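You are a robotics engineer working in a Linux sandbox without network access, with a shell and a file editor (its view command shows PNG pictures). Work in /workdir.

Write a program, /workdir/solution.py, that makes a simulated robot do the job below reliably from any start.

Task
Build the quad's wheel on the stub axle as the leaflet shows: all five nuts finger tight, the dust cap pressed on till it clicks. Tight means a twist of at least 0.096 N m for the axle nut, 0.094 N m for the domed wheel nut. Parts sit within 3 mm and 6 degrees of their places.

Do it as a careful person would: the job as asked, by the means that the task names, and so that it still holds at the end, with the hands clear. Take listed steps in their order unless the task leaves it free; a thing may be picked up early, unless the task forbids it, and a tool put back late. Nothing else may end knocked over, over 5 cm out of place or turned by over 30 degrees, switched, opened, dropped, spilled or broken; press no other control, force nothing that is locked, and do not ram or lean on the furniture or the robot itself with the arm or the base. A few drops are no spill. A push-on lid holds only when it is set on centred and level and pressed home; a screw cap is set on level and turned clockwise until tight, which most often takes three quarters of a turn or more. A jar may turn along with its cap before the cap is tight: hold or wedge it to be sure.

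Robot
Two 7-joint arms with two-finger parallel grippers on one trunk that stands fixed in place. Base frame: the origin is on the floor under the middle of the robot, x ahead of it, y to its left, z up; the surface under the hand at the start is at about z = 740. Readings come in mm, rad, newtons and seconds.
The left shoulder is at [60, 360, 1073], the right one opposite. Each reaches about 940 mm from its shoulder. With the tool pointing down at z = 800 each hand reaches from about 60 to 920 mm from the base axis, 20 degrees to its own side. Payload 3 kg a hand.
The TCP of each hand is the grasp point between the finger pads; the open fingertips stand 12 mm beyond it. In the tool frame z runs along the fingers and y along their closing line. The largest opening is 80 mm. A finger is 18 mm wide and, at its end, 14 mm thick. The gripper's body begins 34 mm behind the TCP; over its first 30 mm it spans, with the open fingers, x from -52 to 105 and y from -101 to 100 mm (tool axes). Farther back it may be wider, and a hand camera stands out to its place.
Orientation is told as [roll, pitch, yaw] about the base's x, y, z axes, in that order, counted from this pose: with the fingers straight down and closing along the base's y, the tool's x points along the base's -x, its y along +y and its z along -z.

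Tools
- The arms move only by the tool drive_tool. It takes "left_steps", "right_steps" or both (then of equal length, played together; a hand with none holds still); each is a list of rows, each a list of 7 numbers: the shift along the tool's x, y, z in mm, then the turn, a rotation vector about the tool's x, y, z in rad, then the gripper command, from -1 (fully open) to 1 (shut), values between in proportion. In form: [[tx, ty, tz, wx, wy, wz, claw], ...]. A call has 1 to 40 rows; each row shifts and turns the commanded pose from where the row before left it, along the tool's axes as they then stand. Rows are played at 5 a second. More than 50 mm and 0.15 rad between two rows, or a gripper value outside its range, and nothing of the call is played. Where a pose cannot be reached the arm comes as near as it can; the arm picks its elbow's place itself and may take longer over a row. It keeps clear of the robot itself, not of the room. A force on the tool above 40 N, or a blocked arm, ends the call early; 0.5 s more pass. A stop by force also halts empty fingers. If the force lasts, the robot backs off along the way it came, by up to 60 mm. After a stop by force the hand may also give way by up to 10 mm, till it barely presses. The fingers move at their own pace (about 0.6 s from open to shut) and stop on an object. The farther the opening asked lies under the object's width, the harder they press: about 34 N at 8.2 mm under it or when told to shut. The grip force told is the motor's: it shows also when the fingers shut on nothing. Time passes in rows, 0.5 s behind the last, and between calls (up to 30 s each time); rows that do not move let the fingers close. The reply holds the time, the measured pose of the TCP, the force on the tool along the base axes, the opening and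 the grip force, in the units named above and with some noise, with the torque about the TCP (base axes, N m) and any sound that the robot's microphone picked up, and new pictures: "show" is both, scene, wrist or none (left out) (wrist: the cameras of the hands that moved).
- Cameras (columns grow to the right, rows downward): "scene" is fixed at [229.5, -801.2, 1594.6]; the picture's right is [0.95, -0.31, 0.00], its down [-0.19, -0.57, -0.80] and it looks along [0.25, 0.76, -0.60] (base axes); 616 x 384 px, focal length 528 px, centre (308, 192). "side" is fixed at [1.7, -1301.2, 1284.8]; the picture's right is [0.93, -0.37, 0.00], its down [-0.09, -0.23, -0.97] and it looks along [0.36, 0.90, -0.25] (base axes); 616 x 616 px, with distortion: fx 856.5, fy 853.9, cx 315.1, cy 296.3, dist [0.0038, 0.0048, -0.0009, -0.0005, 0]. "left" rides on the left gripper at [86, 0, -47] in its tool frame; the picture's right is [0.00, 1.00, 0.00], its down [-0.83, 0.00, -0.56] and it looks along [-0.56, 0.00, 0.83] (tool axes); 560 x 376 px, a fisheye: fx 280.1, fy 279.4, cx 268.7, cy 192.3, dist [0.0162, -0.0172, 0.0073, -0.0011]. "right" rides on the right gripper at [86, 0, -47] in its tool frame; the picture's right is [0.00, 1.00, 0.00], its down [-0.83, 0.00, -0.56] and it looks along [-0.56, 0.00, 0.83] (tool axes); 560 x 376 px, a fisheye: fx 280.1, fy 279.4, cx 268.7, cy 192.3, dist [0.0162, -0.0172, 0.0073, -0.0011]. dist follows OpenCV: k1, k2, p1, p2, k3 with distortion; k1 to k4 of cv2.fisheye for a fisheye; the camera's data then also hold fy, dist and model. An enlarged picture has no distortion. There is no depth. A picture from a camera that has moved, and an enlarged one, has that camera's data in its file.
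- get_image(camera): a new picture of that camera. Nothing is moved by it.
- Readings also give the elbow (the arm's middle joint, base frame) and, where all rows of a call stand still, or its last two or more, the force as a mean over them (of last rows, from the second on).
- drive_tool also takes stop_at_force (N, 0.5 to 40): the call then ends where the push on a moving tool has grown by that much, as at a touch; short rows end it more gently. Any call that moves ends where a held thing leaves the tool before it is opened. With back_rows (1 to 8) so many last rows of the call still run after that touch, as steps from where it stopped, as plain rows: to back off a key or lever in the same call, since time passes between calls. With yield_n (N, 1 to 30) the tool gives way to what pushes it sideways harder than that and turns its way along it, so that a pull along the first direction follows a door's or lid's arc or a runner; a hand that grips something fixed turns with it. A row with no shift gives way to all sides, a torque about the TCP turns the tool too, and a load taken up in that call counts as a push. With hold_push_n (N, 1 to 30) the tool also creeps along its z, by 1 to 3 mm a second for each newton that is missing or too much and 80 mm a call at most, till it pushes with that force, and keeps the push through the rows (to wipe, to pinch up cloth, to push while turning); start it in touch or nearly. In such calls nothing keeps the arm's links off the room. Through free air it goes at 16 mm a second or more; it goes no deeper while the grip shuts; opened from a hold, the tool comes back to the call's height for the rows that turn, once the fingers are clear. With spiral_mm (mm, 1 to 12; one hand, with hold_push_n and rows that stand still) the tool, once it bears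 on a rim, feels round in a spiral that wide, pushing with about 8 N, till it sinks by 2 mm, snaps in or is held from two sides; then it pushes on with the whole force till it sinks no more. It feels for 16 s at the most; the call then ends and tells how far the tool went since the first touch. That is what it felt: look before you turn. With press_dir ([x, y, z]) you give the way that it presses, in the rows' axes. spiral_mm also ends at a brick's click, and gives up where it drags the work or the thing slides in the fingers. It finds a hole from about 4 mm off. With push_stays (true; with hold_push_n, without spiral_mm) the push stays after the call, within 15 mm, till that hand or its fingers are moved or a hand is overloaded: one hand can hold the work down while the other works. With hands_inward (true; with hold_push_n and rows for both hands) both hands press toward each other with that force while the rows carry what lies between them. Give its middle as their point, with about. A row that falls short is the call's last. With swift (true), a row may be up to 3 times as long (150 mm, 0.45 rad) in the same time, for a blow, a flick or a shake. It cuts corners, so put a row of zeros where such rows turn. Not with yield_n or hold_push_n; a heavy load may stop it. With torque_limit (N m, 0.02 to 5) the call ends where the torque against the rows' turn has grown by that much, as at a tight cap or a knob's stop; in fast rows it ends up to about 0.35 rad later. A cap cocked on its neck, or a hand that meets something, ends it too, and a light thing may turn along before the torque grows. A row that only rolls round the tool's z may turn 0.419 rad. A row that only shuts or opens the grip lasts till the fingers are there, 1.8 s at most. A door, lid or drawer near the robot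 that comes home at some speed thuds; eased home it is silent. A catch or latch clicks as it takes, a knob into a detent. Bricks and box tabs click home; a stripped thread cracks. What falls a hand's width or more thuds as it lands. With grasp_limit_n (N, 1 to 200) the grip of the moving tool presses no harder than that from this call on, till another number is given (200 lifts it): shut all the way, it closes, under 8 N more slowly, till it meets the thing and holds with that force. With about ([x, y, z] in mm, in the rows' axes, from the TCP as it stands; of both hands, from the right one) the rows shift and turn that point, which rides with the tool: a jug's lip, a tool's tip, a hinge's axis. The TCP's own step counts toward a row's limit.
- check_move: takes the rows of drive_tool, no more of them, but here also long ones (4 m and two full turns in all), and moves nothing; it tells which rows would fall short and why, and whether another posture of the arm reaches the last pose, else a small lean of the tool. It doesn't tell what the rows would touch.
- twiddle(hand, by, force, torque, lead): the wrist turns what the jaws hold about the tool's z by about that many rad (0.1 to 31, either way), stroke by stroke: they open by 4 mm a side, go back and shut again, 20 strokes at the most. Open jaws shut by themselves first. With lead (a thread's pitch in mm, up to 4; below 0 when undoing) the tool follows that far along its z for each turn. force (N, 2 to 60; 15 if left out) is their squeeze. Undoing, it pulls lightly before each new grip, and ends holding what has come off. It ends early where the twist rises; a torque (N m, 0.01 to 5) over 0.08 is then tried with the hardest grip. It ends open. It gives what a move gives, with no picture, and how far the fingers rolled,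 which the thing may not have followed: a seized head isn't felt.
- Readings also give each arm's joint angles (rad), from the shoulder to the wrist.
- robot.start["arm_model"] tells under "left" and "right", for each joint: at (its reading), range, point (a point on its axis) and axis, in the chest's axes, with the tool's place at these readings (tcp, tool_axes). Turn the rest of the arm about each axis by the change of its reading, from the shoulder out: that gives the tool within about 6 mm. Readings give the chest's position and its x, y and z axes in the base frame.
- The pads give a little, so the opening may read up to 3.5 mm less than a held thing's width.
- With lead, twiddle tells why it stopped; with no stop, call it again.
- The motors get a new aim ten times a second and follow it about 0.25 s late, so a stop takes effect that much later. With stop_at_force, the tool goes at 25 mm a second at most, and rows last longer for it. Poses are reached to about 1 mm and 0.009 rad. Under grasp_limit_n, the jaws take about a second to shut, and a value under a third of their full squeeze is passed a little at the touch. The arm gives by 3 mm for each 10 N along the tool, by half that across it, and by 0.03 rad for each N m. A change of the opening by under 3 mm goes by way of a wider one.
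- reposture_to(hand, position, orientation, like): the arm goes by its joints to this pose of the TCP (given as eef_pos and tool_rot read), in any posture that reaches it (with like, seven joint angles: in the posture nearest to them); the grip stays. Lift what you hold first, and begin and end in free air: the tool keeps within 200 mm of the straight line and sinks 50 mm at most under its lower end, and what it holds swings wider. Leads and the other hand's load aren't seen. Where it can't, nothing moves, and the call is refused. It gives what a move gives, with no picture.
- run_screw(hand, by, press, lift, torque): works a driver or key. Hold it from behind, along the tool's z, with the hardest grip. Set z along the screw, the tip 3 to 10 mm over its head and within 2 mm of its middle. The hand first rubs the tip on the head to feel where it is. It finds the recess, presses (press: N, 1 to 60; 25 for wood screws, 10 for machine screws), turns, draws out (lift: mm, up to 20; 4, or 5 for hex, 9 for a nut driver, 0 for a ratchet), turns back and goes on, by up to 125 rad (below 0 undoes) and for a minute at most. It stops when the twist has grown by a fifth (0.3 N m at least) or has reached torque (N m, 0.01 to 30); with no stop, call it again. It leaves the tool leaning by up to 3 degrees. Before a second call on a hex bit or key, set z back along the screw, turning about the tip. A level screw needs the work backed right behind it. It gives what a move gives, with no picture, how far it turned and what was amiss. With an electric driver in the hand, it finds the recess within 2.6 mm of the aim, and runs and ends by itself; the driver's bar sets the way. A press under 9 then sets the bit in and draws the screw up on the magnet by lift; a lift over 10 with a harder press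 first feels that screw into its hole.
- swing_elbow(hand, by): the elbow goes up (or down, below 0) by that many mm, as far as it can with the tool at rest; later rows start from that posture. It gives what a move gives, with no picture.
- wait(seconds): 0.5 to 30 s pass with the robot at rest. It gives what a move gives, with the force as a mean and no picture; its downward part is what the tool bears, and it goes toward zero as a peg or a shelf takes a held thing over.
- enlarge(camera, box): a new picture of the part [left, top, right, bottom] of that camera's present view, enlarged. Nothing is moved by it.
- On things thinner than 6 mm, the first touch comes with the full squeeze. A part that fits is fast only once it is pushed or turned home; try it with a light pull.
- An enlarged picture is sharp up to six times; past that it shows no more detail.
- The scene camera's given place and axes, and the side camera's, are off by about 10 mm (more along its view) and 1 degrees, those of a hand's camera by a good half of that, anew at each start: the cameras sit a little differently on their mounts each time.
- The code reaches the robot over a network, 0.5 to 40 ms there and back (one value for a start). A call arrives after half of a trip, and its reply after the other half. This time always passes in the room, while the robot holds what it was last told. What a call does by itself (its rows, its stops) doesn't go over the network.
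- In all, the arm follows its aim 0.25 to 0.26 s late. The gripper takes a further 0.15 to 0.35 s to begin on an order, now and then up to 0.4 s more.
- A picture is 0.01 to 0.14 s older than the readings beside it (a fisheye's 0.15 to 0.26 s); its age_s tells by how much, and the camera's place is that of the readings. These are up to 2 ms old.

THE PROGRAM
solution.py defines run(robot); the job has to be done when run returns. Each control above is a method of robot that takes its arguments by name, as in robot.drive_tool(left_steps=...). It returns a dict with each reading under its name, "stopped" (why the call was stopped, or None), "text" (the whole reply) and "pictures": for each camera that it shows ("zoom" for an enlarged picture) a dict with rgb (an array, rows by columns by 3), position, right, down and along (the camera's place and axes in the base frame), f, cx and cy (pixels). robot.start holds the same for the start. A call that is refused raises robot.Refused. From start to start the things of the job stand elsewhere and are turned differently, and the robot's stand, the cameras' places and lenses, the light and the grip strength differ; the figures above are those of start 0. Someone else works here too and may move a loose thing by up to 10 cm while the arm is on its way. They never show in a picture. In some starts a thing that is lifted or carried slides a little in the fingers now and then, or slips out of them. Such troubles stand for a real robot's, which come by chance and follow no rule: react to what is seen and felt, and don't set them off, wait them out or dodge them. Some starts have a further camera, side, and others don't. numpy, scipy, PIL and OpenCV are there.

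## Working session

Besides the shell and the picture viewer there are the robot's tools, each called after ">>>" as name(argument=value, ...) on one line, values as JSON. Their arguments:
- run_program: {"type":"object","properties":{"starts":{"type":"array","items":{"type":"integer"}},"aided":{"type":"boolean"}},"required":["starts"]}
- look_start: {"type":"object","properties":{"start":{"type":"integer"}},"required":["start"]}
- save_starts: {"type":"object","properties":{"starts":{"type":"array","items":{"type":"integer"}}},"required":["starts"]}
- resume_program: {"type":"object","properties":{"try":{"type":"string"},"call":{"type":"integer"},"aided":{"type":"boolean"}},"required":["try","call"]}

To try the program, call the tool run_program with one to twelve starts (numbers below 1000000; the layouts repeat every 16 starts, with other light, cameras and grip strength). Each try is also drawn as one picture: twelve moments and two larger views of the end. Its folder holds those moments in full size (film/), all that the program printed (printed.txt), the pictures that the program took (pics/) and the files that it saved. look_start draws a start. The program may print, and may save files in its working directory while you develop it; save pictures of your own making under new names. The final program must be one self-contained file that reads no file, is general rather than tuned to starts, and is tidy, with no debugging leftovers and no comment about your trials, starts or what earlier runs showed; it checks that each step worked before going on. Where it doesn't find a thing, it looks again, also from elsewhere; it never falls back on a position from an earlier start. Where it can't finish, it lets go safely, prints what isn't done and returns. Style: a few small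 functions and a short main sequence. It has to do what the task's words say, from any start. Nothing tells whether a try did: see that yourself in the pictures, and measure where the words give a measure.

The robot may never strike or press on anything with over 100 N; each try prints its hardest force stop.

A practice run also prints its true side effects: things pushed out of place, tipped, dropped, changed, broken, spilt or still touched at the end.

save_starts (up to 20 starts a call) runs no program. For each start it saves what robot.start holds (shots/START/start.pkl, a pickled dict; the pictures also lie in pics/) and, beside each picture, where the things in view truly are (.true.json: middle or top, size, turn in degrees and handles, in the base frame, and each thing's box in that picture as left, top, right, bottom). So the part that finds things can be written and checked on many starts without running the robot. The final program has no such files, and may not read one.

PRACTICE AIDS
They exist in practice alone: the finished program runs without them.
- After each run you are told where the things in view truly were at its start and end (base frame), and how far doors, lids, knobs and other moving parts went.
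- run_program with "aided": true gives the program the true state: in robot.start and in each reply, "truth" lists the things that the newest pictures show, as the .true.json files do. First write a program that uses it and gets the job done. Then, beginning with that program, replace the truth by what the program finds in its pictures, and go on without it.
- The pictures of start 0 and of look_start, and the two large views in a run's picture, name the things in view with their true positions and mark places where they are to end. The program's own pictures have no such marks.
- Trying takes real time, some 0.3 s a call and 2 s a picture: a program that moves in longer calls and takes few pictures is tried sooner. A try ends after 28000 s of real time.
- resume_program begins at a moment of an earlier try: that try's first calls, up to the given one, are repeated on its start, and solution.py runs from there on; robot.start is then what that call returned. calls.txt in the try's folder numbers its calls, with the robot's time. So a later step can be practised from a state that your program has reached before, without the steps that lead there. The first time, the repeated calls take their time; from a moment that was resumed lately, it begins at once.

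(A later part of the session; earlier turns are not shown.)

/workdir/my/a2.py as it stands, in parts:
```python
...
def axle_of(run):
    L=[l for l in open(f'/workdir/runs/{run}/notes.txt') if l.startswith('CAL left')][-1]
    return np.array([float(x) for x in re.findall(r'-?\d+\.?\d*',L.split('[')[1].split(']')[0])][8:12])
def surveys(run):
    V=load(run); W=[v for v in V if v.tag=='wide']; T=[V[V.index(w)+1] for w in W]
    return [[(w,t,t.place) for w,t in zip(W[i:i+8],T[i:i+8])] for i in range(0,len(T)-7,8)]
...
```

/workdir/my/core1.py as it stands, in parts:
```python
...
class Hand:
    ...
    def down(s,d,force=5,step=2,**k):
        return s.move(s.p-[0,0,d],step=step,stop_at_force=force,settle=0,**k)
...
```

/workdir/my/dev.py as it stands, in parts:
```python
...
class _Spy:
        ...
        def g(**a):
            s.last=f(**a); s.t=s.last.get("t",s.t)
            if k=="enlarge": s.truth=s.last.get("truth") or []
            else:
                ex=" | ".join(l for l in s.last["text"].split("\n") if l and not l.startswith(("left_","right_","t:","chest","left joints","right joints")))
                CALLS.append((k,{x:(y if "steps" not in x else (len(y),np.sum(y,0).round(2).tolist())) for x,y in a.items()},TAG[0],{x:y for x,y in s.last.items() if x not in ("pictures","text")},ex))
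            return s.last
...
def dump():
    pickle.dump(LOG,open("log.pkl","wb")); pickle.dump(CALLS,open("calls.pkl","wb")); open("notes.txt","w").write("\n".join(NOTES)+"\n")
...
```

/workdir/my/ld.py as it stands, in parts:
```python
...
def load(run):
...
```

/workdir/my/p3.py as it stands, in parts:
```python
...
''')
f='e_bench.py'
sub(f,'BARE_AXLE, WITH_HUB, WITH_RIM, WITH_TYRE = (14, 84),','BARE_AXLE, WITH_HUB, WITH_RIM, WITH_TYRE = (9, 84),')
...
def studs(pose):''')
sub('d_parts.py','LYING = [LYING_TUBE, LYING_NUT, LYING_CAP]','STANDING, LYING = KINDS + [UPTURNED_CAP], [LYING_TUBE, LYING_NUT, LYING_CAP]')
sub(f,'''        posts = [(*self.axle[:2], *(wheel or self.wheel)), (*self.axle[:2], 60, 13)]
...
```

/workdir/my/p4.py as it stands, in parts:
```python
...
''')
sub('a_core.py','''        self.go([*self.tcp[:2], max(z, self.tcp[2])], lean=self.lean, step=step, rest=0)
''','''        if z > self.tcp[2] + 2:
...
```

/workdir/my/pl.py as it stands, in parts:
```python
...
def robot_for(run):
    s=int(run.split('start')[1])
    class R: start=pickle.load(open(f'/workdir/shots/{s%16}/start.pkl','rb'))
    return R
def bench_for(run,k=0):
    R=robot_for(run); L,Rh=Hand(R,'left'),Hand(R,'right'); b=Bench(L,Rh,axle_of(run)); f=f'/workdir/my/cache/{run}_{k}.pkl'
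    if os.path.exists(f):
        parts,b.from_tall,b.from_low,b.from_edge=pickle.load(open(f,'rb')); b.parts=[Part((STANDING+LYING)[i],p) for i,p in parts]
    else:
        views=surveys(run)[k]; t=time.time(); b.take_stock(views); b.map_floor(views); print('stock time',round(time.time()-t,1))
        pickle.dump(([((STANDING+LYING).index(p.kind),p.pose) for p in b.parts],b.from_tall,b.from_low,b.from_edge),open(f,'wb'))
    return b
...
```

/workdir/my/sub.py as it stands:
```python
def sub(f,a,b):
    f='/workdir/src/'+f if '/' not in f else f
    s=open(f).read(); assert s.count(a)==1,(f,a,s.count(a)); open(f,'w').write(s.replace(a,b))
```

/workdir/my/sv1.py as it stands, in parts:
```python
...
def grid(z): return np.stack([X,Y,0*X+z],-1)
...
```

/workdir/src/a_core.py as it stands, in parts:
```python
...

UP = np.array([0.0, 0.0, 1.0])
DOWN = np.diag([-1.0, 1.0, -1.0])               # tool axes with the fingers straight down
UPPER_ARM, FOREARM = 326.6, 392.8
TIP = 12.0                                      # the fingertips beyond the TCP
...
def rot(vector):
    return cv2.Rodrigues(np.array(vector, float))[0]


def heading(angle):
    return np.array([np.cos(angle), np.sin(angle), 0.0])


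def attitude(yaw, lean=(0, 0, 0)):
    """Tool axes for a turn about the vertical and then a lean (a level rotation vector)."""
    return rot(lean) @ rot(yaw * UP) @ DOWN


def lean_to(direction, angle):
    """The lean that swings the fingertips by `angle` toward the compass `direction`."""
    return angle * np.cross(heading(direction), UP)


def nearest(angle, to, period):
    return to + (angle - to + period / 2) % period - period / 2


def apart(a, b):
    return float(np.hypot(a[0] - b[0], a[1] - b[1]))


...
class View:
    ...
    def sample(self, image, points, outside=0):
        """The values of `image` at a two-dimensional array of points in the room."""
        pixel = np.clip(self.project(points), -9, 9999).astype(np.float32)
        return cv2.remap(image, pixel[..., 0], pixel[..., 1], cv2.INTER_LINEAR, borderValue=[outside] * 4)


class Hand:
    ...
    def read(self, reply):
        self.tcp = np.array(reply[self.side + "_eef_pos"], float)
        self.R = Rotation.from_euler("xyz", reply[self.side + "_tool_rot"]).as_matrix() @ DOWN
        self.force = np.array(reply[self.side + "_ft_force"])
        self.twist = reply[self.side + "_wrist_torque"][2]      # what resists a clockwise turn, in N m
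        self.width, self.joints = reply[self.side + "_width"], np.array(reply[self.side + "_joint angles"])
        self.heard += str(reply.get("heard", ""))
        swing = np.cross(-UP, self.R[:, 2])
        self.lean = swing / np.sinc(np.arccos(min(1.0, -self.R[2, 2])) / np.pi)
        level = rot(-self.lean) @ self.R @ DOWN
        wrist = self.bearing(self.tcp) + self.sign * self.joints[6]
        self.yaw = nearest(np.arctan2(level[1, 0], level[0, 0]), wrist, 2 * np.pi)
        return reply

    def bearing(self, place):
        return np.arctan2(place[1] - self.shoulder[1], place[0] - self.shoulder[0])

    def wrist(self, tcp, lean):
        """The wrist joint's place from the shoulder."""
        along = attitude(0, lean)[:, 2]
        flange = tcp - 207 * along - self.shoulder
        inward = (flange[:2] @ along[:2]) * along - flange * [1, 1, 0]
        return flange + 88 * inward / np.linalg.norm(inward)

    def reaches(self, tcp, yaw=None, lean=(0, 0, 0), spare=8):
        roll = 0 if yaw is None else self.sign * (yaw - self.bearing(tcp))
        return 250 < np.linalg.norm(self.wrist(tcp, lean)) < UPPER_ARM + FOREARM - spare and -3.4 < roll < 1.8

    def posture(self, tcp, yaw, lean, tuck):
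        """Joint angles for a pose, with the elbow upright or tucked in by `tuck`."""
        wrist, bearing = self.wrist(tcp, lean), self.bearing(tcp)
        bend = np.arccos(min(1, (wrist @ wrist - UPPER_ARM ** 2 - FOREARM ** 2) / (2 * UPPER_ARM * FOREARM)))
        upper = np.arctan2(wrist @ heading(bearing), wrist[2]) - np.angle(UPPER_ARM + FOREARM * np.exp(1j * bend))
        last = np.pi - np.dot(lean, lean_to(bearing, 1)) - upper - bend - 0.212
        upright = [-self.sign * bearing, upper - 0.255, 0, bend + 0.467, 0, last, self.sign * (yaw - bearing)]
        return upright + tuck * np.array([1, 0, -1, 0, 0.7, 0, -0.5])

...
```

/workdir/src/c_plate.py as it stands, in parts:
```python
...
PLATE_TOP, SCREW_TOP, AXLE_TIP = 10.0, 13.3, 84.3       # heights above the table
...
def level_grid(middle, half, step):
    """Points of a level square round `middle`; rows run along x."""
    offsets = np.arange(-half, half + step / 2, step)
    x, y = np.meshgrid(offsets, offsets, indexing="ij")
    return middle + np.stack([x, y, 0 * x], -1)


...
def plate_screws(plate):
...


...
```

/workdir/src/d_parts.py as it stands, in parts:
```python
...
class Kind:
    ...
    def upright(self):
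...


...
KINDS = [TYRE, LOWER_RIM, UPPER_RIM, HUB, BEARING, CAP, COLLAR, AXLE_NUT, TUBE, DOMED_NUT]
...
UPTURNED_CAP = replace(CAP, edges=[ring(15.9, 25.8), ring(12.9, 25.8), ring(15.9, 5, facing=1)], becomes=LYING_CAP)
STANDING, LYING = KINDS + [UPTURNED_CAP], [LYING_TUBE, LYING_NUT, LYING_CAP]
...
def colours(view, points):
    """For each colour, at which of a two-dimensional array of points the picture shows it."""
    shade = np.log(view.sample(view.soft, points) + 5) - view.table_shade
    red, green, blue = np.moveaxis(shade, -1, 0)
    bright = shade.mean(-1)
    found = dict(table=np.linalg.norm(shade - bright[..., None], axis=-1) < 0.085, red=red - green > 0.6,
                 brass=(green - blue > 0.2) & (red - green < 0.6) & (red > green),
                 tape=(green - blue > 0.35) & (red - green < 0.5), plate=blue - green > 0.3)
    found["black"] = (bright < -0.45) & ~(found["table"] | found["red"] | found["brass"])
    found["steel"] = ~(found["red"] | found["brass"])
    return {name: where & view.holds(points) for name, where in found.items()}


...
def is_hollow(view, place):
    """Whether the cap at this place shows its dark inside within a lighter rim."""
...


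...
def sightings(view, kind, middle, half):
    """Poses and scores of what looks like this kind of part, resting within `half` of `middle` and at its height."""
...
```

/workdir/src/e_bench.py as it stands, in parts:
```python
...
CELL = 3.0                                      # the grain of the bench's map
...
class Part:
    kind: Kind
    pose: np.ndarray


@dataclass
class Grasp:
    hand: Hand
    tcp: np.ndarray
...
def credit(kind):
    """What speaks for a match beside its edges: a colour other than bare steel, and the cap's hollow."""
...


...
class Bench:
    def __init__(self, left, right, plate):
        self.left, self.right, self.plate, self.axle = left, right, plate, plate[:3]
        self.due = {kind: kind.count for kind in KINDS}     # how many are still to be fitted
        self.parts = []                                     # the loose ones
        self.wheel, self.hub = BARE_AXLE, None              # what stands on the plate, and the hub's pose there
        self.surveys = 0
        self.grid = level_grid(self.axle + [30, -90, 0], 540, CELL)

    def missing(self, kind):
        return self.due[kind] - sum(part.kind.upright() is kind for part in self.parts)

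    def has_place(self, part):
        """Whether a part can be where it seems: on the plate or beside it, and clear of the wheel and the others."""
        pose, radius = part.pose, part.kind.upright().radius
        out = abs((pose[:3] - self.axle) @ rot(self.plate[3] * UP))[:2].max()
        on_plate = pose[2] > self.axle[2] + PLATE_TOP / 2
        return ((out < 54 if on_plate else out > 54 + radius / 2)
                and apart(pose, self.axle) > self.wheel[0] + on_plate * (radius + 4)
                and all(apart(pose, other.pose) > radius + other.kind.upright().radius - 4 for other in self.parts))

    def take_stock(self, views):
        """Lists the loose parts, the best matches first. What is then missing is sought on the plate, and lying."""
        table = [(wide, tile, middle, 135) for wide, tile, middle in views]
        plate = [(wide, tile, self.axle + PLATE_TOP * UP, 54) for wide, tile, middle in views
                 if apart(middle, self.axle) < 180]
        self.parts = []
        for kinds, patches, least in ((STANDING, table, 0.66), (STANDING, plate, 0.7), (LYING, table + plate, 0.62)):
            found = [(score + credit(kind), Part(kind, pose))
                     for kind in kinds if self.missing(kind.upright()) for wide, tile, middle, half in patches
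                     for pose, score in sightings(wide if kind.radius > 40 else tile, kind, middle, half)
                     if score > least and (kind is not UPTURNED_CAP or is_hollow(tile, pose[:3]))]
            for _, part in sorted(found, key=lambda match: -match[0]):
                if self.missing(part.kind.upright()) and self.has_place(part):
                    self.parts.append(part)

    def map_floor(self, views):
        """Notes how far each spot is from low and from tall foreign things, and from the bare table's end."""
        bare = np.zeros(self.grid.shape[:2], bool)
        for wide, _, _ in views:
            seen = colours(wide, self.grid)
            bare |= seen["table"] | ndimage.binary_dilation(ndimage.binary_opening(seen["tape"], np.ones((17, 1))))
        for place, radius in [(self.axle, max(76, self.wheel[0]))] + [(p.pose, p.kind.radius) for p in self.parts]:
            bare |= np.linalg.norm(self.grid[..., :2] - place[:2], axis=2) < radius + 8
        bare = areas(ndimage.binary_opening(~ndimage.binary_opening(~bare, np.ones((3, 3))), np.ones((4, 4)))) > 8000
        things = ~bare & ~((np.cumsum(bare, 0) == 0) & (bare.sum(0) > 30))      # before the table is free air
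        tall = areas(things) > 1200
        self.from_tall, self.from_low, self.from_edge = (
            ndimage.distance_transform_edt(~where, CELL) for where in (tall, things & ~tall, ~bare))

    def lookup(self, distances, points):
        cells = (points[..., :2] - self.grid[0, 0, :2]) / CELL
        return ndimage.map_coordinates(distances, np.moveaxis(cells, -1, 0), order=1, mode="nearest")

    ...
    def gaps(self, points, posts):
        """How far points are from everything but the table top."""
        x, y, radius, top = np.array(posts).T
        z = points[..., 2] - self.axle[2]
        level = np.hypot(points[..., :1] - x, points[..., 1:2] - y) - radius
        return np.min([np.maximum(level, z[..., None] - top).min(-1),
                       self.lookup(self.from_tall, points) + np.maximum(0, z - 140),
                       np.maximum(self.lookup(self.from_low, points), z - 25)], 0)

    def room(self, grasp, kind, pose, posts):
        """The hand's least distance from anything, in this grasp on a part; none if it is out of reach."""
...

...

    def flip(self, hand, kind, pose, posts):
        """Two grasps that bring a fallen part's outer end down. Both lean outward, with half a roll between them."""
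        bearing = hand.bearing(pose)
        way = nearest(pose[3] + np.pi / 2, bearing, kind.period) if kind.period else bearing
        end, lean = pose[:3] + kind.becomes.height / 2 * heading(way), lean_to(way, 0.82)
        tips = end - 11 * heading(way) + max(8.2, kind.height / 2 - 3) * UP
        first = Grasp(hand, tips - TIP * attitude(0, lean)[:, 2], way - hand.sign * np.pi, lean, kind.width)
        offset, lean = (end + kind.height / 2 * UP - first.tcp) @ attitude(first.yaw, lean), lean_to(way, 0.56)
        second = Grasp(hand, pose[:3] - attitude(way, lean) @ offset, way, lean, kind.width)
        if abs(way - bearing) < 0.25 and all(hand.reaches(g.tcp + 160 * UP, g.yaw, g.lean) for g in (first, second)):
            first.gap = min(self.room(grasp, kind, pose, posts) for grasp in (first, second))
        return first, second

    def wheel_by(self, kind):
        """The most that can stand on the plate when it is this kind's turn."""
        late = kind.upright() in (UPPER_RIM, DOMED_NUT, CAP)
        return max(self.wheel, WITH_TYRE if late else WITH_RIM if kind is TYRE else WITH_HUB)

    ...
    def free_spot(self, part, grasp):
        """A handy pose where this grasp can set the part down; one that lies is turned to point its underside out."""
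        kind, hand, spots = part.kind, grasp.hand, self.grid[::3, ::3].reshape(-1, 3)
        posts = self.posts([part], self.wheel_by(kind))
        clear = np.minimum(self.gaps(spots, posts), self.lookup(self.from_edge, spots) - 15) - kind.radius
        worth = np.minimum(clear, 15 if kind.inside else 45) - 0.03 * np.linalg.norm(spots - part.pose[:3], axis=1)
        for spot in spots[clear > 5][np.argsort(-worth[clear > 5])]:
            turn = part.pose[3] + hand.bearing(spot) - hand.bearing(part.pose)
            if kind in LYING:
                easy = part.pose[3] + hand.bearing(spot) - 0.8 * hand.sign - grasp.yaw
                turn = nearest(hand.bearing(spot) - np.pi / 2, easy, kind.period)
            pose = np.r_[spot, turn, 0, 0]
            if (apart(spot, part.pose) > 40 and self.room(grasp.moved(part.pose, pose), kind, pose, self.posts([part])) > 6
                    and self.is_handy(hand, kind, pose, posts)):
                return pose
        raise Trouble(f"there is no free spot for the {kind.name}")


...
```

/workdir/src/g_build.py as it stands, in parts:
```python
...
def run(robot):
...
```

View /workdir/my/m1.png

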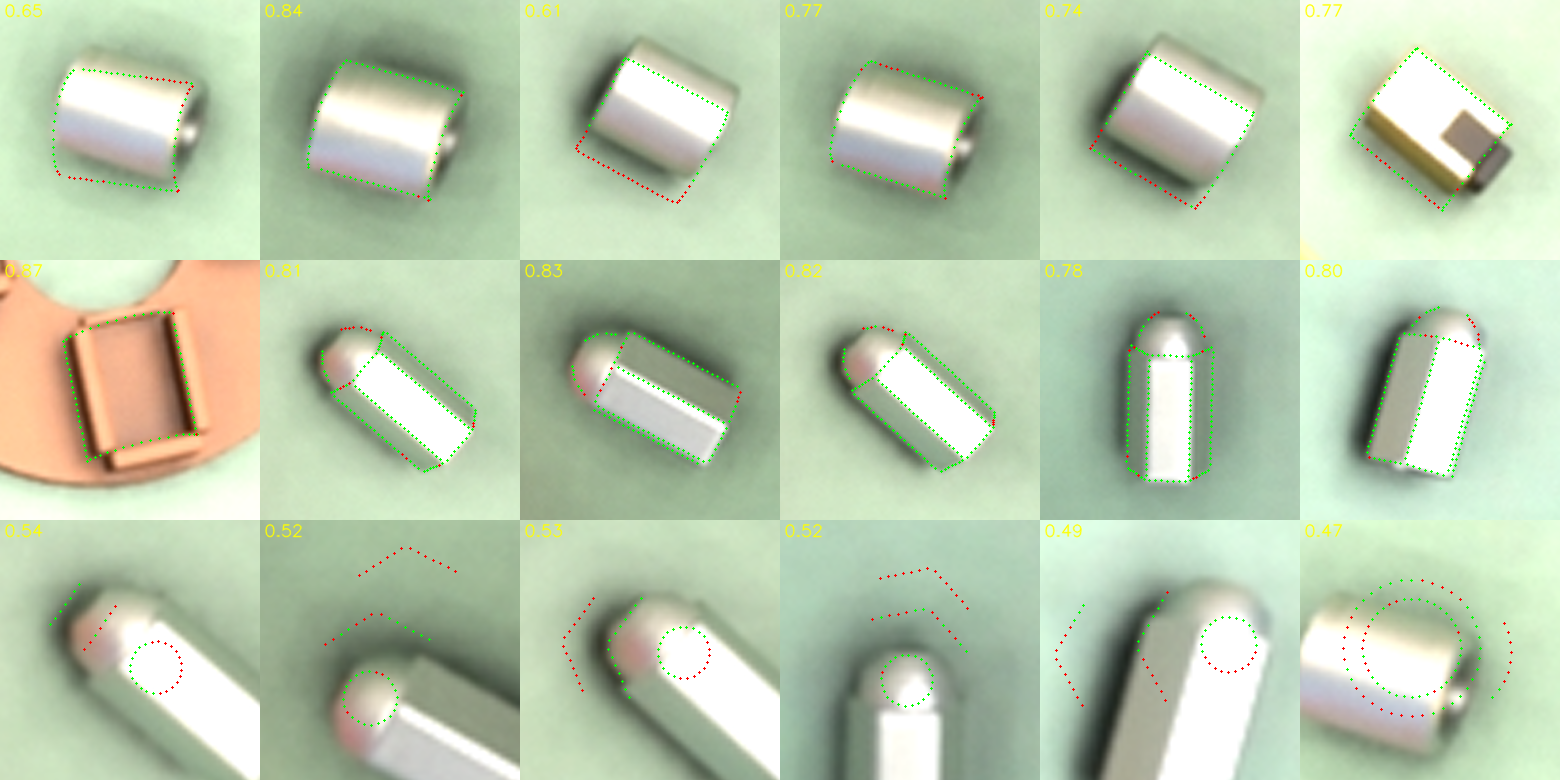

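```bash
cd /workdir && cat > my/p5.py <<'EOF'
import sys; sys.path.insert(0,'/workdir/my')
from sub import sub
def between(f,a,b,new):
    f='/workdir/src/'+f; s=open(f).read(); i=s.index(a); j=s.index(b,i) if b else len(s); open(f,'w').write(s[:i]+new+s[j:])
between('a_core.py','    def reaches(','    def posture(','''    def reaches(self, tcp, yaw=None, lean=(0, 0, 0), spare=8):
        """Whether a pose keeps the joints off their ends; at an end the arm would swing its elbow out."""
        if not 250 < np.linalg.norm(self.wrist(tcp, lean)) < UPPER_ARM + FOREARM - spare:
            return False
        *_, pitch, roll = self.posture(tcp, self.bearing(tcp) if yaw is None else yaw, lean, 0)
        return pitch > -0.38 and -3.4 < roll < 1.8

''')
f='d_parts.py'
sub(f,'''    found["steel"] = ~(found["red"] | found["brass"])
''','''    found["steel"] = ~(found["red"] | found["brass"])
    found["brass"] |= (seen[..., :2].min(-1) > 235) & ~found["table"]      # a glint has no colour
''')
sub(f,'''    shade = np.log(view.sample(view.soft, points) + 5) - view.table_shade
''','''    seen = view.sample(view.soft, points)
    shade = np.log(seen + 5) - view.table_shade
''')
f='e_bench.py'
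sub(f,'''        self.grid = level_grid(self.axle + [30, -90, 0], 540, CELL)
''','''        self.grid = level_grid(self.axle + [30, -90, 0], 540, CELL)
        self.from_foreign = None                            # the map of the first survey that found every part
''')
between(f,'    def has_place(','    def map_floor(','''    def has_place(self, part):
        """Whether a part can be where it seems: on the plate or beside it, and clear of all else."""
        pose, radius = part.pose, part.kind.upright().radius
        out = abs((pose[:3] - self.axle) @ rot(self.plate[3] * UP))[:2].max()
        on_plate = pose[2] > self.axle[2] + PLATE_TOP / 2
        others = [(other.pose, other.kind.upright().radius - 4) for other in self.parts]
        others += [(screw, 3) for screw in plate_screws(self.plate)] + [(self.axle, 13)]
        return ((out < 54 if on_plate else out > 54 + radius / 2) and apart(pose, self.axle) > self.wheel[0]
                and all(apart(pose, place) > radius + size for place, size in others)
                and (self.from_foreign is None or self.lookup(self.from_foreign, pose[None])[0] > 6))

    def take_stock(self, views):
        """Lists the loose parts, the best matches first. What is not plainly seen is sought on the plate, and lying."""
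        table = [(wide, tile, middle, 135) for wide, tile, middle in views]
        plate = [(wide, tile, self.axle + PLATE_TOP * UP, 54) for wide, tile, middle in views
                 if apart(middle, self.axle) < 180]
        found, self.parts = [], []
        for kinds, patches in ((STANDING, table), (STANDING, plate), (LYING, table + plate)):
            self.parts = [part for part in self.parts if part.score > 0.78]
            found += [Part(kind, pose, score + credit(kind))
                      for kind in kinds if self.missing(kind.upright()) for wide, tile, middle, half in patches
                      for pose, score in sightings(wide if kind.radius > 40 else tile, kind, middle, half)
                      if score > 0.64 and (kind is not UPTURNED_CAP or is_hollow(tile, pose[:3]))]
            self.parts = []
            for part in sorted(found, key=lambda part: -part.score):
                if self.missing(part.kind.upright()) and self.has_place(part):
                    self.parts.append(part)
        self.found = found  # dev

''')
sub(f,'''    pose: np.ndarray


@dataclass
class Grasp''','''    pose: np.ndarray
    score: float = 1.0                          # how well it matched the picture


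@dataclass
class Grasp''')
sub(f,'''(tall, things & ~tall, ~bare))
''','''(tall, things & ~tall, ~bare))
        self.wall = self.grid[bare][:, 1].max()
        if self.from_foreign is None and not any(self.missing(kind) for kind in KINDS):
            self.from_foreign = self.from_edge
''')
sub(f,'''        return np.min([np.maximum(level, z[..., None] - top).min(-1),
''','''        return np.min([np.maximum(level, z[..., None] - top).min(-1), self.wall - points[..., 1],
''')
between(f,'    def flip(','    def wheel_by(','''    def flip(self, hand, kind, pose, posts):
        """Two grasps that bring a fallen part's end down. Both point toward that end, with half a roll between them."""
        best, easy = hand.flip_way(pose), hand.bearing(pose) - 0.8 * hand.sign
        way = nearest(pose[3] + np.pi / 2, best, kind.period) if kind.period else best
        end, lean = pose[:3] + kind.becomes.height / 2 * heading(way), lean_to(way, 0.82)
        tips = end - 11 * heading(way) + max(8.2, kind.height / 2 - 3) * UP
        first = Grasp(hand, tips - TIP * attitude(0, lean)[:, 2], nearest(way + np.pi, easy, TURN), lean, kind.width)
        offset, lean = (end + kind.height / 2 * UP - first.tcp) @ attitude(first.yaw, lean), lean_to(way, 0.56)
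        second = Grasp(hand, pose[:3] - attitude(way, lean) @ offset, nearest(way, easy, TURN), lean, kind.width)
        if abs(way - best) < 0.25 and all(hand.reaches(g.tcp + 160 * UP, g.yaw, g.lean) for g in (first, second)):
            first.gap = min(self.room(grasp, kind, pose, posts) for grasp in (first, second))
        return first, second

''')
sub(f,'turn = nearest(hand.bearing(spot) - np.pi / 2, easy, kind.period)','turn = nearest(hand.flip_way(spot) - np.pi / 2, easy, kind.period)')
sub(f,"one that lies is turned to point its underside out.","one that lies is turned ready for its flip.")
sub('a_core.py','''    def wrist(self, tcp, lean):''','''    def flip_way(self, place):
        """The direction in which the fingers can lean far over at a place: outward if it is far off, else inward."""
        return self.bearing(place) + np.pi * (apart(place, self.shoulder) < 680)

    def wrist(self, tcp, lean):''')
sub('a_core.py','UP = np.array([0.0, 0.0, 1.0])\n','TURN = 2 * np.pi\nUP = np.array([0.0, 0.0, 1.0])\n')
EOF
python3 my/p5.py && sed -i 's/2 \* np\.pi\b\([,)]\)/TURN\1/g' src/[b-g]_*.py && sed -i 's/wrist, 2 \* np.pi)/wrist, TURN)/' src/a_core.py && grep -n "TURN\b" src/*.py | grep -v UPTURN | cut -c1-160; sh mk.sh; cd my; rm -rf cache; mkdir cache; cat > st.py <<'EOF'
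from pl import *
import json
def initial(run):
    s=int(run.split('start')[1])%16; th={}
    for f in glob.glob(f'/workdir/shots/{s}/pics/*.true.json'):
        for t in json.load(open(f))['things']: th[(t['name'],round(t['centre'][0]),round(t['centre'][1]))]=t
    return list(th.values())
for arg in sys.argv[1:]:
    run,*ks=arg.split(':'); R=robot_for(run); b=Bench(Hand(R,'left'),Hand(R,'right'),axle_of(run)); S=surveys(run); T=initial(run)
    for k in [0]+[int(k) for k in ks]:
        t=time.time(); b.take_stock(S[k]); b.map_floor(S[k])
        pickle.dump(([((STANDING+LYING).index(p.kind),p.pose) for p in b.parts],b.from_tall,b.from_low,b.from_edge,b.wall),open(f'cache/{run}_{k}.pkl','wb'))
        nm=lambda p:p.kind.name.split()[-1][:6].replace('nut',p.kind.name[0]+'nut')+('_L' if p.kind in LYING else '_U' if p.kind.becomes else '')+('^' if p.pose[2]>745 else '')
        print(run,k,f"{time.time()-t:.0f}s wall {b.wall-b.axle[1]:.0f}",'missing',[q.name for q in KINDS if b.missing(q)],' '.join(f"{nm(p)} {p.score:.2f}"+('' if any(apart(p.pose,t['centre'])<4 for t in T) and not p.kind.becomes else f"@{p.pose[0]:.0f},{p.pose[1]:.0f}") for p in b.parts))
        print('      others',' '.join(f"{nm(p)} {p.score:.2f}@{p.pose[0]:.0f},{p.pose[1]:.0f}" for p in b.found if b.has_place(p)),flush=True)
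EOF
sed -i 's/b.from_edge=pickle/b.from_edge,b.wall=pickle/; s/b.from_low,b.from_edge),open/b.from_low,b.from_edge,b.wall),open/' pl.py
(OMP_NUM_THREADS=1 python3 st.py 027_start4:1:2:3 027_start5:1:3 026_start0:1:2:3 027_start7 027_start10 025_start1 022_start2 > st1.txt 2>&1 &) ; (OMP_NUM_THREADS=1 python3 st.py 026_start6:1:2:3 026_start9:1:2 026_start14:2:3 025_start3 025_start8 025_start12 > st2.txt 2>&1 &) ; sleep 560; cat st1.txt st2.txt
```

```text
src/a_core.py:15:TURN = 2 * np.pi
src/a_core.py:110:        self.yaw = nearest(np.arctan2(level[1, 0], level[0, 0]), wrist, TURN)
src/d_parts.py:9:    angle = np.linspace(0, TURN, count, endpoint=False)
src/d_parts.py:83:LYING_NUT = on_its_side(DOMED_NUT, 13, TURN, [
src/d_parts.py:86:LYING_CAP = on_its_side(CAP, 32, TURN, [ring(15.9, 0.3, facing=1), sides((15.9, 0), (15.9, 21)),
src/e_bench.py:187:        first = Grasp(hand, tips - TIP * attitude(0, lean)[:, 2], nearest(way + np.pi, easy, TURN), lean, kind.width)
src/e_bench.py:189:        second = Grasp(hand, pose[:3] - attitude(way, lean) @ offset, nearest(way, easy, TURN), lean, kind.width)
027_start4 0 37s wall 378 missing [] bearin 1.09 collar 1.09 half 1.08 bearin 1.07 half 1.04 cap 1.03 anut 0.96 tube 0.95 tyre 0.91 dnut 0.89 hub 0.88 dnut 0.88 dnut 0.86 dnut 0.83
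      others 
027_start4 1 43s wall 378 missing [] bearin 1.08 bearin 1.08 half 1.08 collar 1.07 half 1.02 cap 1.00 anut 0.94 hub 0.90 tyre 0.90 dnut 0.89 dnut 0.88 dnut 0.87 dnut 0.80 tube_L 0.67@609,-82
      others 
027_start4 2 92s wall 381 missing [] collar 1.09 half 1.08 bearin 1.08 bearin 1.07 cap 1.05@641,296 half 1.04 tyre 1.00 anut 0.95 hub 0.90 dnut 0.87 tube_L 0.85@610,-85 dnut 0.84 dnut 0.80 dnut_L 0.80@514,-51
      others cap 0.77@803,-335
027_start4 3 90s wall 381 missing [] collar 1.09 bearin 1.08 half 1.08 bearin 1.08 half 1.05 cap 1.02@641,296 anut 0.96 tyre 0.92 hub 0.89 dnut 0.89 dnut 0.88 dnut 0.85@587,223 dnut_L 0.83@515,-51 tube_L 0.78@609,-81
      others dnut^ 0.66@711,188
027_start5 0 38s wall 381 missing [] half 1.08 bearin 1.08 bearin 1.06 collar 1.02 cap 0.99 half 0.98 tube 0.95 hub 0.92 anut 0.91 dnut 0.89 dnut 0.88 tyre 0.88 dnut 0.87 dnut 0.84
      others 
027_start5 1 41s wall 378 missing [] collar 1.08 bearin 1.08 half 1.08 bearin 1.07 cap 0.98 half 0.98 tube 0.97 anut 0.95 tyre 0.92 dnut 0.90 hub 0.90 dnut 0.89 dnut 0.88 dnut 0.82
      others 
027_start5 3 72s wall 381 missing [] bearin 1.08 half 1.08 bearin 1.07 half 1.04 collar 1.02 cap 0.99@547,326 tube 0.96 tyre 0.91 hub 0.90 anut 0.90 dnut 0.89 dnut 0.89 dnut 0.88 dnut_L 0.80@513,-58
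      others dnut 0.72@536,251
026_start0 0 39s wall 381 missing [] half 1.08 bearin 1.07 bearin 1.07 collar 1.07 half 1.06 cap 1.02 tube 0.97 anut 0.95 hub 0.91 tyre 0.90 dnut 0.89 dnut 0.88 dnut 0.87 dnut 0.85
      others 
026_start0 1 36s wall 381 missing [] cap_U 1.23@749,230 collar 1.09@458,352 half 1.08 bearin 1.07 half 1.07 bearin 1.06@564,299 tube 0.98@604,314 anut 0.95 hub 0.95 tyre 0.92 dnut 0.89 dnut 0.88 dnut 0.87 dnut 0.85
      others 
026_start6 0 38s wall 381 missing [] bearin 1.09@623,428 half 1.08@629,105 collar 1.08@737,153 bearin 1.07@551,241 cap 1.00@867,262 tube 0.97@636,351 half 0.97@861,124 tyre 0.94@773,483 hub 0.90@829,-22 dnut 0.89@690,199 anut 0.88@846,314 dnut 0.86@660,-82 dnut 0.85@570,-60 dnut 0.81@535,121
      others 
026_start6 1 47s wall 384 missing ['distance tube'] cap_U 1.24@914,274 collar 1.08@738,154 bearin 1.08@623,427 half 1.07@628,105 bearin 1.07@642,270 half 0.97@860,125 anut 0.94@846,314 hub 0.91@828,-22 dnut 0.90@660,-82 dnut 0.89@689,199 tyre 0.87@773,483 dnut 0.86@569,-60 dnut 0.82@535,121
      others 
026_start6 2 91s wall 381 missing ['brass collar', 'axle nut', 'distance tube'] cap_U 1.23@914,274 bearin 1.09@623,428 bearin 1.09@649,272 half 1.08@630,105 half 1.01@860,124 tyre 1.00@773,483 dnut 0.88@690,199 hub 0.88@828,-22 dnut 0.87@536,121 dnut 0.86@660,-83 dnut_L 0.75@840,281
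      others 
026_start6 3 94s wall 381 missing ['brass collar', 'distance tube'] cap_U 1.16@914,274 bearin 1.09@623,428 half 1.08@629,105 bearin^ 1.04@697,284 half 1.03@881,172 tyre 0.94@773,483 hub 0.90@778,161 dnut 0.89@690,199 dnut 0.88@535,121 dnut 0.88@661,-80 dnut_L 0.78@840,281 anut^ 0.74@765,287
      others 
026_start9 0 39s wall 381 missing [] collar 1.09@892,252 bearin 1.08@634,275 half 1.08@683,56 bearin 1.05@641,-56 cap 1.05@714,-132 tyre 0.98@688,466 tube 0.97@696,-41 half 0.96@839,75 anut 0.92@554,69 dnut 0.89@624,198 hub 0.87@799,-81 dnut 0.86@548,-86 dnut 0.86@590,106 dnut 0.81@587,238
      others dnut 0.78@594,248
026_start9 1 57s wall 378 missing ['wheel bearing', 'distance tube'] cap_U 1.21@748,-151 bearin 1.08@634,275 half 1.08@683,56 collar 1.07@858,249 tyre 0.98@687,466 half 0.96@839,76 anut 0.95@554,69 hub 0.89@800,-81 dnut 0.89@624,198 dnut 0.89@587,238 dnut 0.85@548,-86 dnut 0.83@590,106
      others 
026_start9 2 84s wall 381 missing ['wheel bearing', 'distance tube'] cap_U 1.19@748,-151 bearin 1.09@660,210 collar 1.09@860,250 half 1.08@684,56 tyre 1.03@688,466 anut^ 0.95@706,213 half 0.93@840,75 hub 0.88@800,-82 dnut 0.88@590,106 dnut 0.88@548,-86 dnut 0.83@625,198 dnut_L^ 0.71@711,264
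      others 
026_start14 0 38s wall 393 missing [] collar 1.08@661,376 bearin 1.08@620,471 half 1.08@630,80 cap 1.06@630,265 half 1.06@812,153 bearin 1.03@597,385 tube 0.99@882,280 anut 0.96@826,375 hub 0.90@834,-8 dnut 0.87@540,340 tyre 0.86@785,574 dnut 0.85@608,-47 dnut 0.85@616,319 dnut 0.82@695,-92
      others dnut 0.65@551,346
```

```bash
cd /workdir; ls; ls src my; wc -l src/*.py solution.py; cat my/st1.txt | tail -50; cat my/st2.txt | tail -50; ps aux | grep python | head
```

```text
mk.sh
my
pics
runs
shots
solution.py
src
src_022
src_025
src_026
start0
my:
a1.py
a2.py
a3.py
a4.py
a5.py
a6.py
a7.py
a8.py
b1.py
b2.py
b3.py
cache
cal0.py
cal1.py
cal2.py
cal3.pkl
cal3.py
cal4.py
cal5.py
cal_full.npy
cal_s0.npy
cc.py
cl.py
core1.py
dev.py
e1.py
e2.py
e3.py
el.py
elb.py
err.py
geo.py
geo2.py
geo3.py
gs.py
h1.py
h2.py
h3.py
iz.py
iz2.py
lay.py
ld.py
lib0.py
lying.pkl
m1.png
m2.png
mont.py
nt.sh
ov.py
p1.py
p2.py
p3.py
p4.py
p5.py
pl.py
pl2.py
pr.py
r1.py
r2.py
rs.py
show1.py
st.py
st1.txt
st2.txt
steps1.py
sub.py
sv1.py
sv2.py
sv3.py
sv4.py
t1.py
t10.py
t11.py
t12.py
t13.py
t14.py
t2.py
t3.py
t4.py
t5.py
t6.py
t7.py
t8.py
t9.py
vis0.py

src:
a_core.py
c_plate.py
d_parts.py
e_bench.py
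f_work.py
g_build.py
   239 src/a_core.py
   118 src/c_plate.py
   249 src/d_parts.py
   226 src/e_bench.py
   213 src/f_work.py
   280 src/g_build.py
  1363 solution.py
  2688 total
027_start4 0 37s wall 378 missing [] bearin 1.09 collar 1.09 half 1.08 bearin 1.07 half 1.04 cap 1.03 anut 0.96 tube 0.95 tyre 0.91 dnut 0.89 hub 0.88 dnut 0.88 dnut 0.86 dnut 0.83
      others 
027_start4 1 43s wall 378 missing [] bearin 1.08 bearin 1.08 half 1.08 collar 1.07 half 1.02 cap 1.00 anut 0.94 hub 0.90 tyre 0.90 dnut 0.89 dnut 0.88 dnut 0.87 dnut 0.80 tube_L 0.67@609,-82
      others 
027_start4 2 92s wall 381 missing [] collar 1.09 half 1.08 bearin 1.08 bearin 1.07 cap 1.05@641,296 half 1.04 tyre 1.00 anut 0.95 hub 0.90 dnut 0.87 tube_L 0.85@610,-85 dnut 0.84 dnut 0.80 dnut_L 0.80@514,-51
      others cap 0.77@803,-335
027_start4 3 90s wall 381 missing [] collar 1.09 bearin 1.08 half 1.08 bearin 1.08 half 1.05 cap 1.02@641,296 anut 0.96 tyre 0.92 hub 0.89 dnut 0.89 dnut 0.88 dnut 0.85@587,223 dnut_L 0.83@515,-51 tube_L 0.78@609,-81
      others dnut^ 0.66@711,188
027_start5 0 38s wall 381 missing [] half 1.08 bearin 1.08 bearin 1.06 collar 1.02 cap 0.99 half 0.98 tube 0.95 hub 0.92 anut 0.91 dnut 0.89 dnut 0.88 tyre 0.88 dnut 0.87 dnut 0.84
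      others 
027_start5 1 41s wall 378 missing [] collar 1.08 bearin 1.08 half 1.08 bearin 1.07 cap 0.98 half 0.98 tube 0.97 anut 0.95 tyre 0.92 dnut 0.90 hub 0.90 dnut 0.89 dnut 0.88 dnut 0.82
      others 
027_start5 3 72s wall 381 missing [] bearin 1.08 half 1.08 bearin 1.07 half 1.04 collar 1.02 cap 0.99@547,326 tube 0.96 tyre 0.91 hub 0.90 anut 0.90 dnut 0.89 dnut 0.89 dnut 0.88 dnut_L 0.80@513,-58
      others dnut 0.72@536,251
026_start0 0 39s wall 381 missing [] half 1.08 bearin 1.07 bearin 1.07 collar 1.07 half 1.06 cap 1.02 tube 0.97 anut 0.95 hub 0.91 tyre 0.90 dnut 0.89 dnut 0.88 dnut 0.87 dnut 0.85
      others 
026_start0 1 36s wall 381 missing [] cap_U 1.23@749,230 collar 1.09@458,352 half 1.08 bearin 1.07 half 1.07 bearin 1.06@564,299 tube 0.98@604,314 anut 0.95 hub 0.95 tyre 0.92 dnut 0.89 dnut 0.88 dnut 0.87 dnut 0.85
      others 
026_start0 2 72s wall 381 missing ['wheel bearing', 'brass collar', 'axle nut'] cap_U 1.25@749,230 half 1.08 half 1.07 bearin 1.05@564,298 tyre 1.03 tube 0.96@604,314 hub 0.94 dnut 0.90 dnut 0.88 dnut 0.85 dnut 0.77@727,396
      others dnut 0.66@606,329 dnut_L 0.69@714,378
026_start6 0 38s wall 381 missing [] bearin 1.09@623,428 half 1.08@629,105 collar 1.08@737,153 bearin 1.07@551,241 cap 1.00@867,262 tube 0.97@636,351 half 0.97@861,124 tyre 0.94@773,483 hub 0.90@829,-22 dnut 0.89@690,199 anut 0.88@846,314 dnut 0.86@660,-82 dnut 0.85@570,-60 dnut 0.81@535,121
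      others 
026_start6 1 47s wall 384 missing ['distance tube'] cap_U 1.24@914,274 collar 1.08@738,154 bearin 1.08@623,427 half 1.07@628,105 bearin 1.07@642,270 half 0.97@860,125 anut 0.94@846,314 hub 0.91@828,-22 dnut 0.90@660,-82 dnut 0.89@689,199 tyre 0.87@773,483 dnut 0.86@569,-60 dnut 0.82@535,121
      others 
026_start6 2 91s wall 381 missing ['brass collar', 'axle nut', 'distance tube'] cap_U 1.23@914,274 bearin 1.09@623,428 bearin 1.09@649,272 half 1.08@630,105 half 1.01@860,124 tyre 1.00@773,483 dnut 0.88@690,199 hub 0.88@828,-22 dnut 0.87@536,121 dnut 0.86@660,-83 dnut_L 0.75@840,281
      others 
026_start6 3 94s wall 381 missing ['brass collar', 'distance tube'] cap_U 1.16@914,274 bearin 1.09@623,428 half 1.08@629,105 bearin^ 1.04@697,284 half 1.03@881,172 tyre 0.94@773,483 hub 0.90@778,161 dnut 0.89@690,199 dnut 0.88@535,121 dnut 0.88@661,-80 dnut_L 0.78@840,281 anut^ 0.74@765,287
      others 
026_start9 0 39s wall 381 missing [] collar 1.09@892,252 bearin 1.08@634,275 half 1.08@683,56 bearin 1.05@641,-56 cap 1.05@714,-132 tyre 0.98@688,466 tube 0.97@696,-41 half 0.96@839,75 anut 0.92@554,69 dnut 0.89@624,198 hub 0.87@799,-81 dnut 0.86@548,-86 dnut 0.86@590,106 dnut 0.81@587,238
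      others dnut 0.78@594,248
026_start9 1 57s wall 378 missing ['wheel bearing', 'distance tube'] cap_U 1.21@748,-151 bearin 1.08@634,275 half 1.08@683,56 collar 1.07@858,249 tyre 0.98@687,466 half 0.96@839,76 anut 0.95@554,69 hub 0.89@800,-81 dnut 0.89@624,198 dnut 0.89@587,238 dnut 0.85@548,-86 dnut 0.83@590,106
      others 
026_start9 2 84s wall 381 missing ['wheel bearing', 'distance tube'] cap_U 1.19@748,-151 bearin 1.09@660,210 collar 1.09@860,250 half 1.08@684,56 tyre 1.03@688,466 anut^ 0.95@706,213 half 0.93@840,75 hub 0.88@800,-82 dnut 0.88@590,106 dnut 0.88@548,-86 dnut 0.83@625,198 dnut_L^ 0.71@711,264
      others 
026_start14 0 38s wall 393 missing [] collar 1.08@661,376 bearin 1.08@620,471 half 1.08@630,80 cap 1.06@630,265 half 1.06@812,153 bearin 1.03@597,385 tube 0.99@882,280 anut 0.96@826,375 hub 0.90@834,-8 dnut 0.87@540,340 tyre 0.86@785,574 dnut 0.85@608,-47 dnut 0.85@616,319 dnut 0.82@695,-92
      others dnut 0.65@551,346
026_start14 2 87s wall 393 missing ['axle nut'] half 1.08@631,81 bearin 1.08@620,471 collar 1.07@743,384 half 1.07@812,154 tube 0.98@833,284 tyre 0.98@785,573 bearin 0.94@714,369 hub 0.92@834,-8 dnut 0.88@608,-47 dnut 0.87@695,-92 dnut 0.86@616,319 dnut_L 0.84@673,399 cap 0.77@853,-233
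      others 
agent     6603  0.0  0.0   4320  2668 ?        S    00:42   0:00 grep python
```

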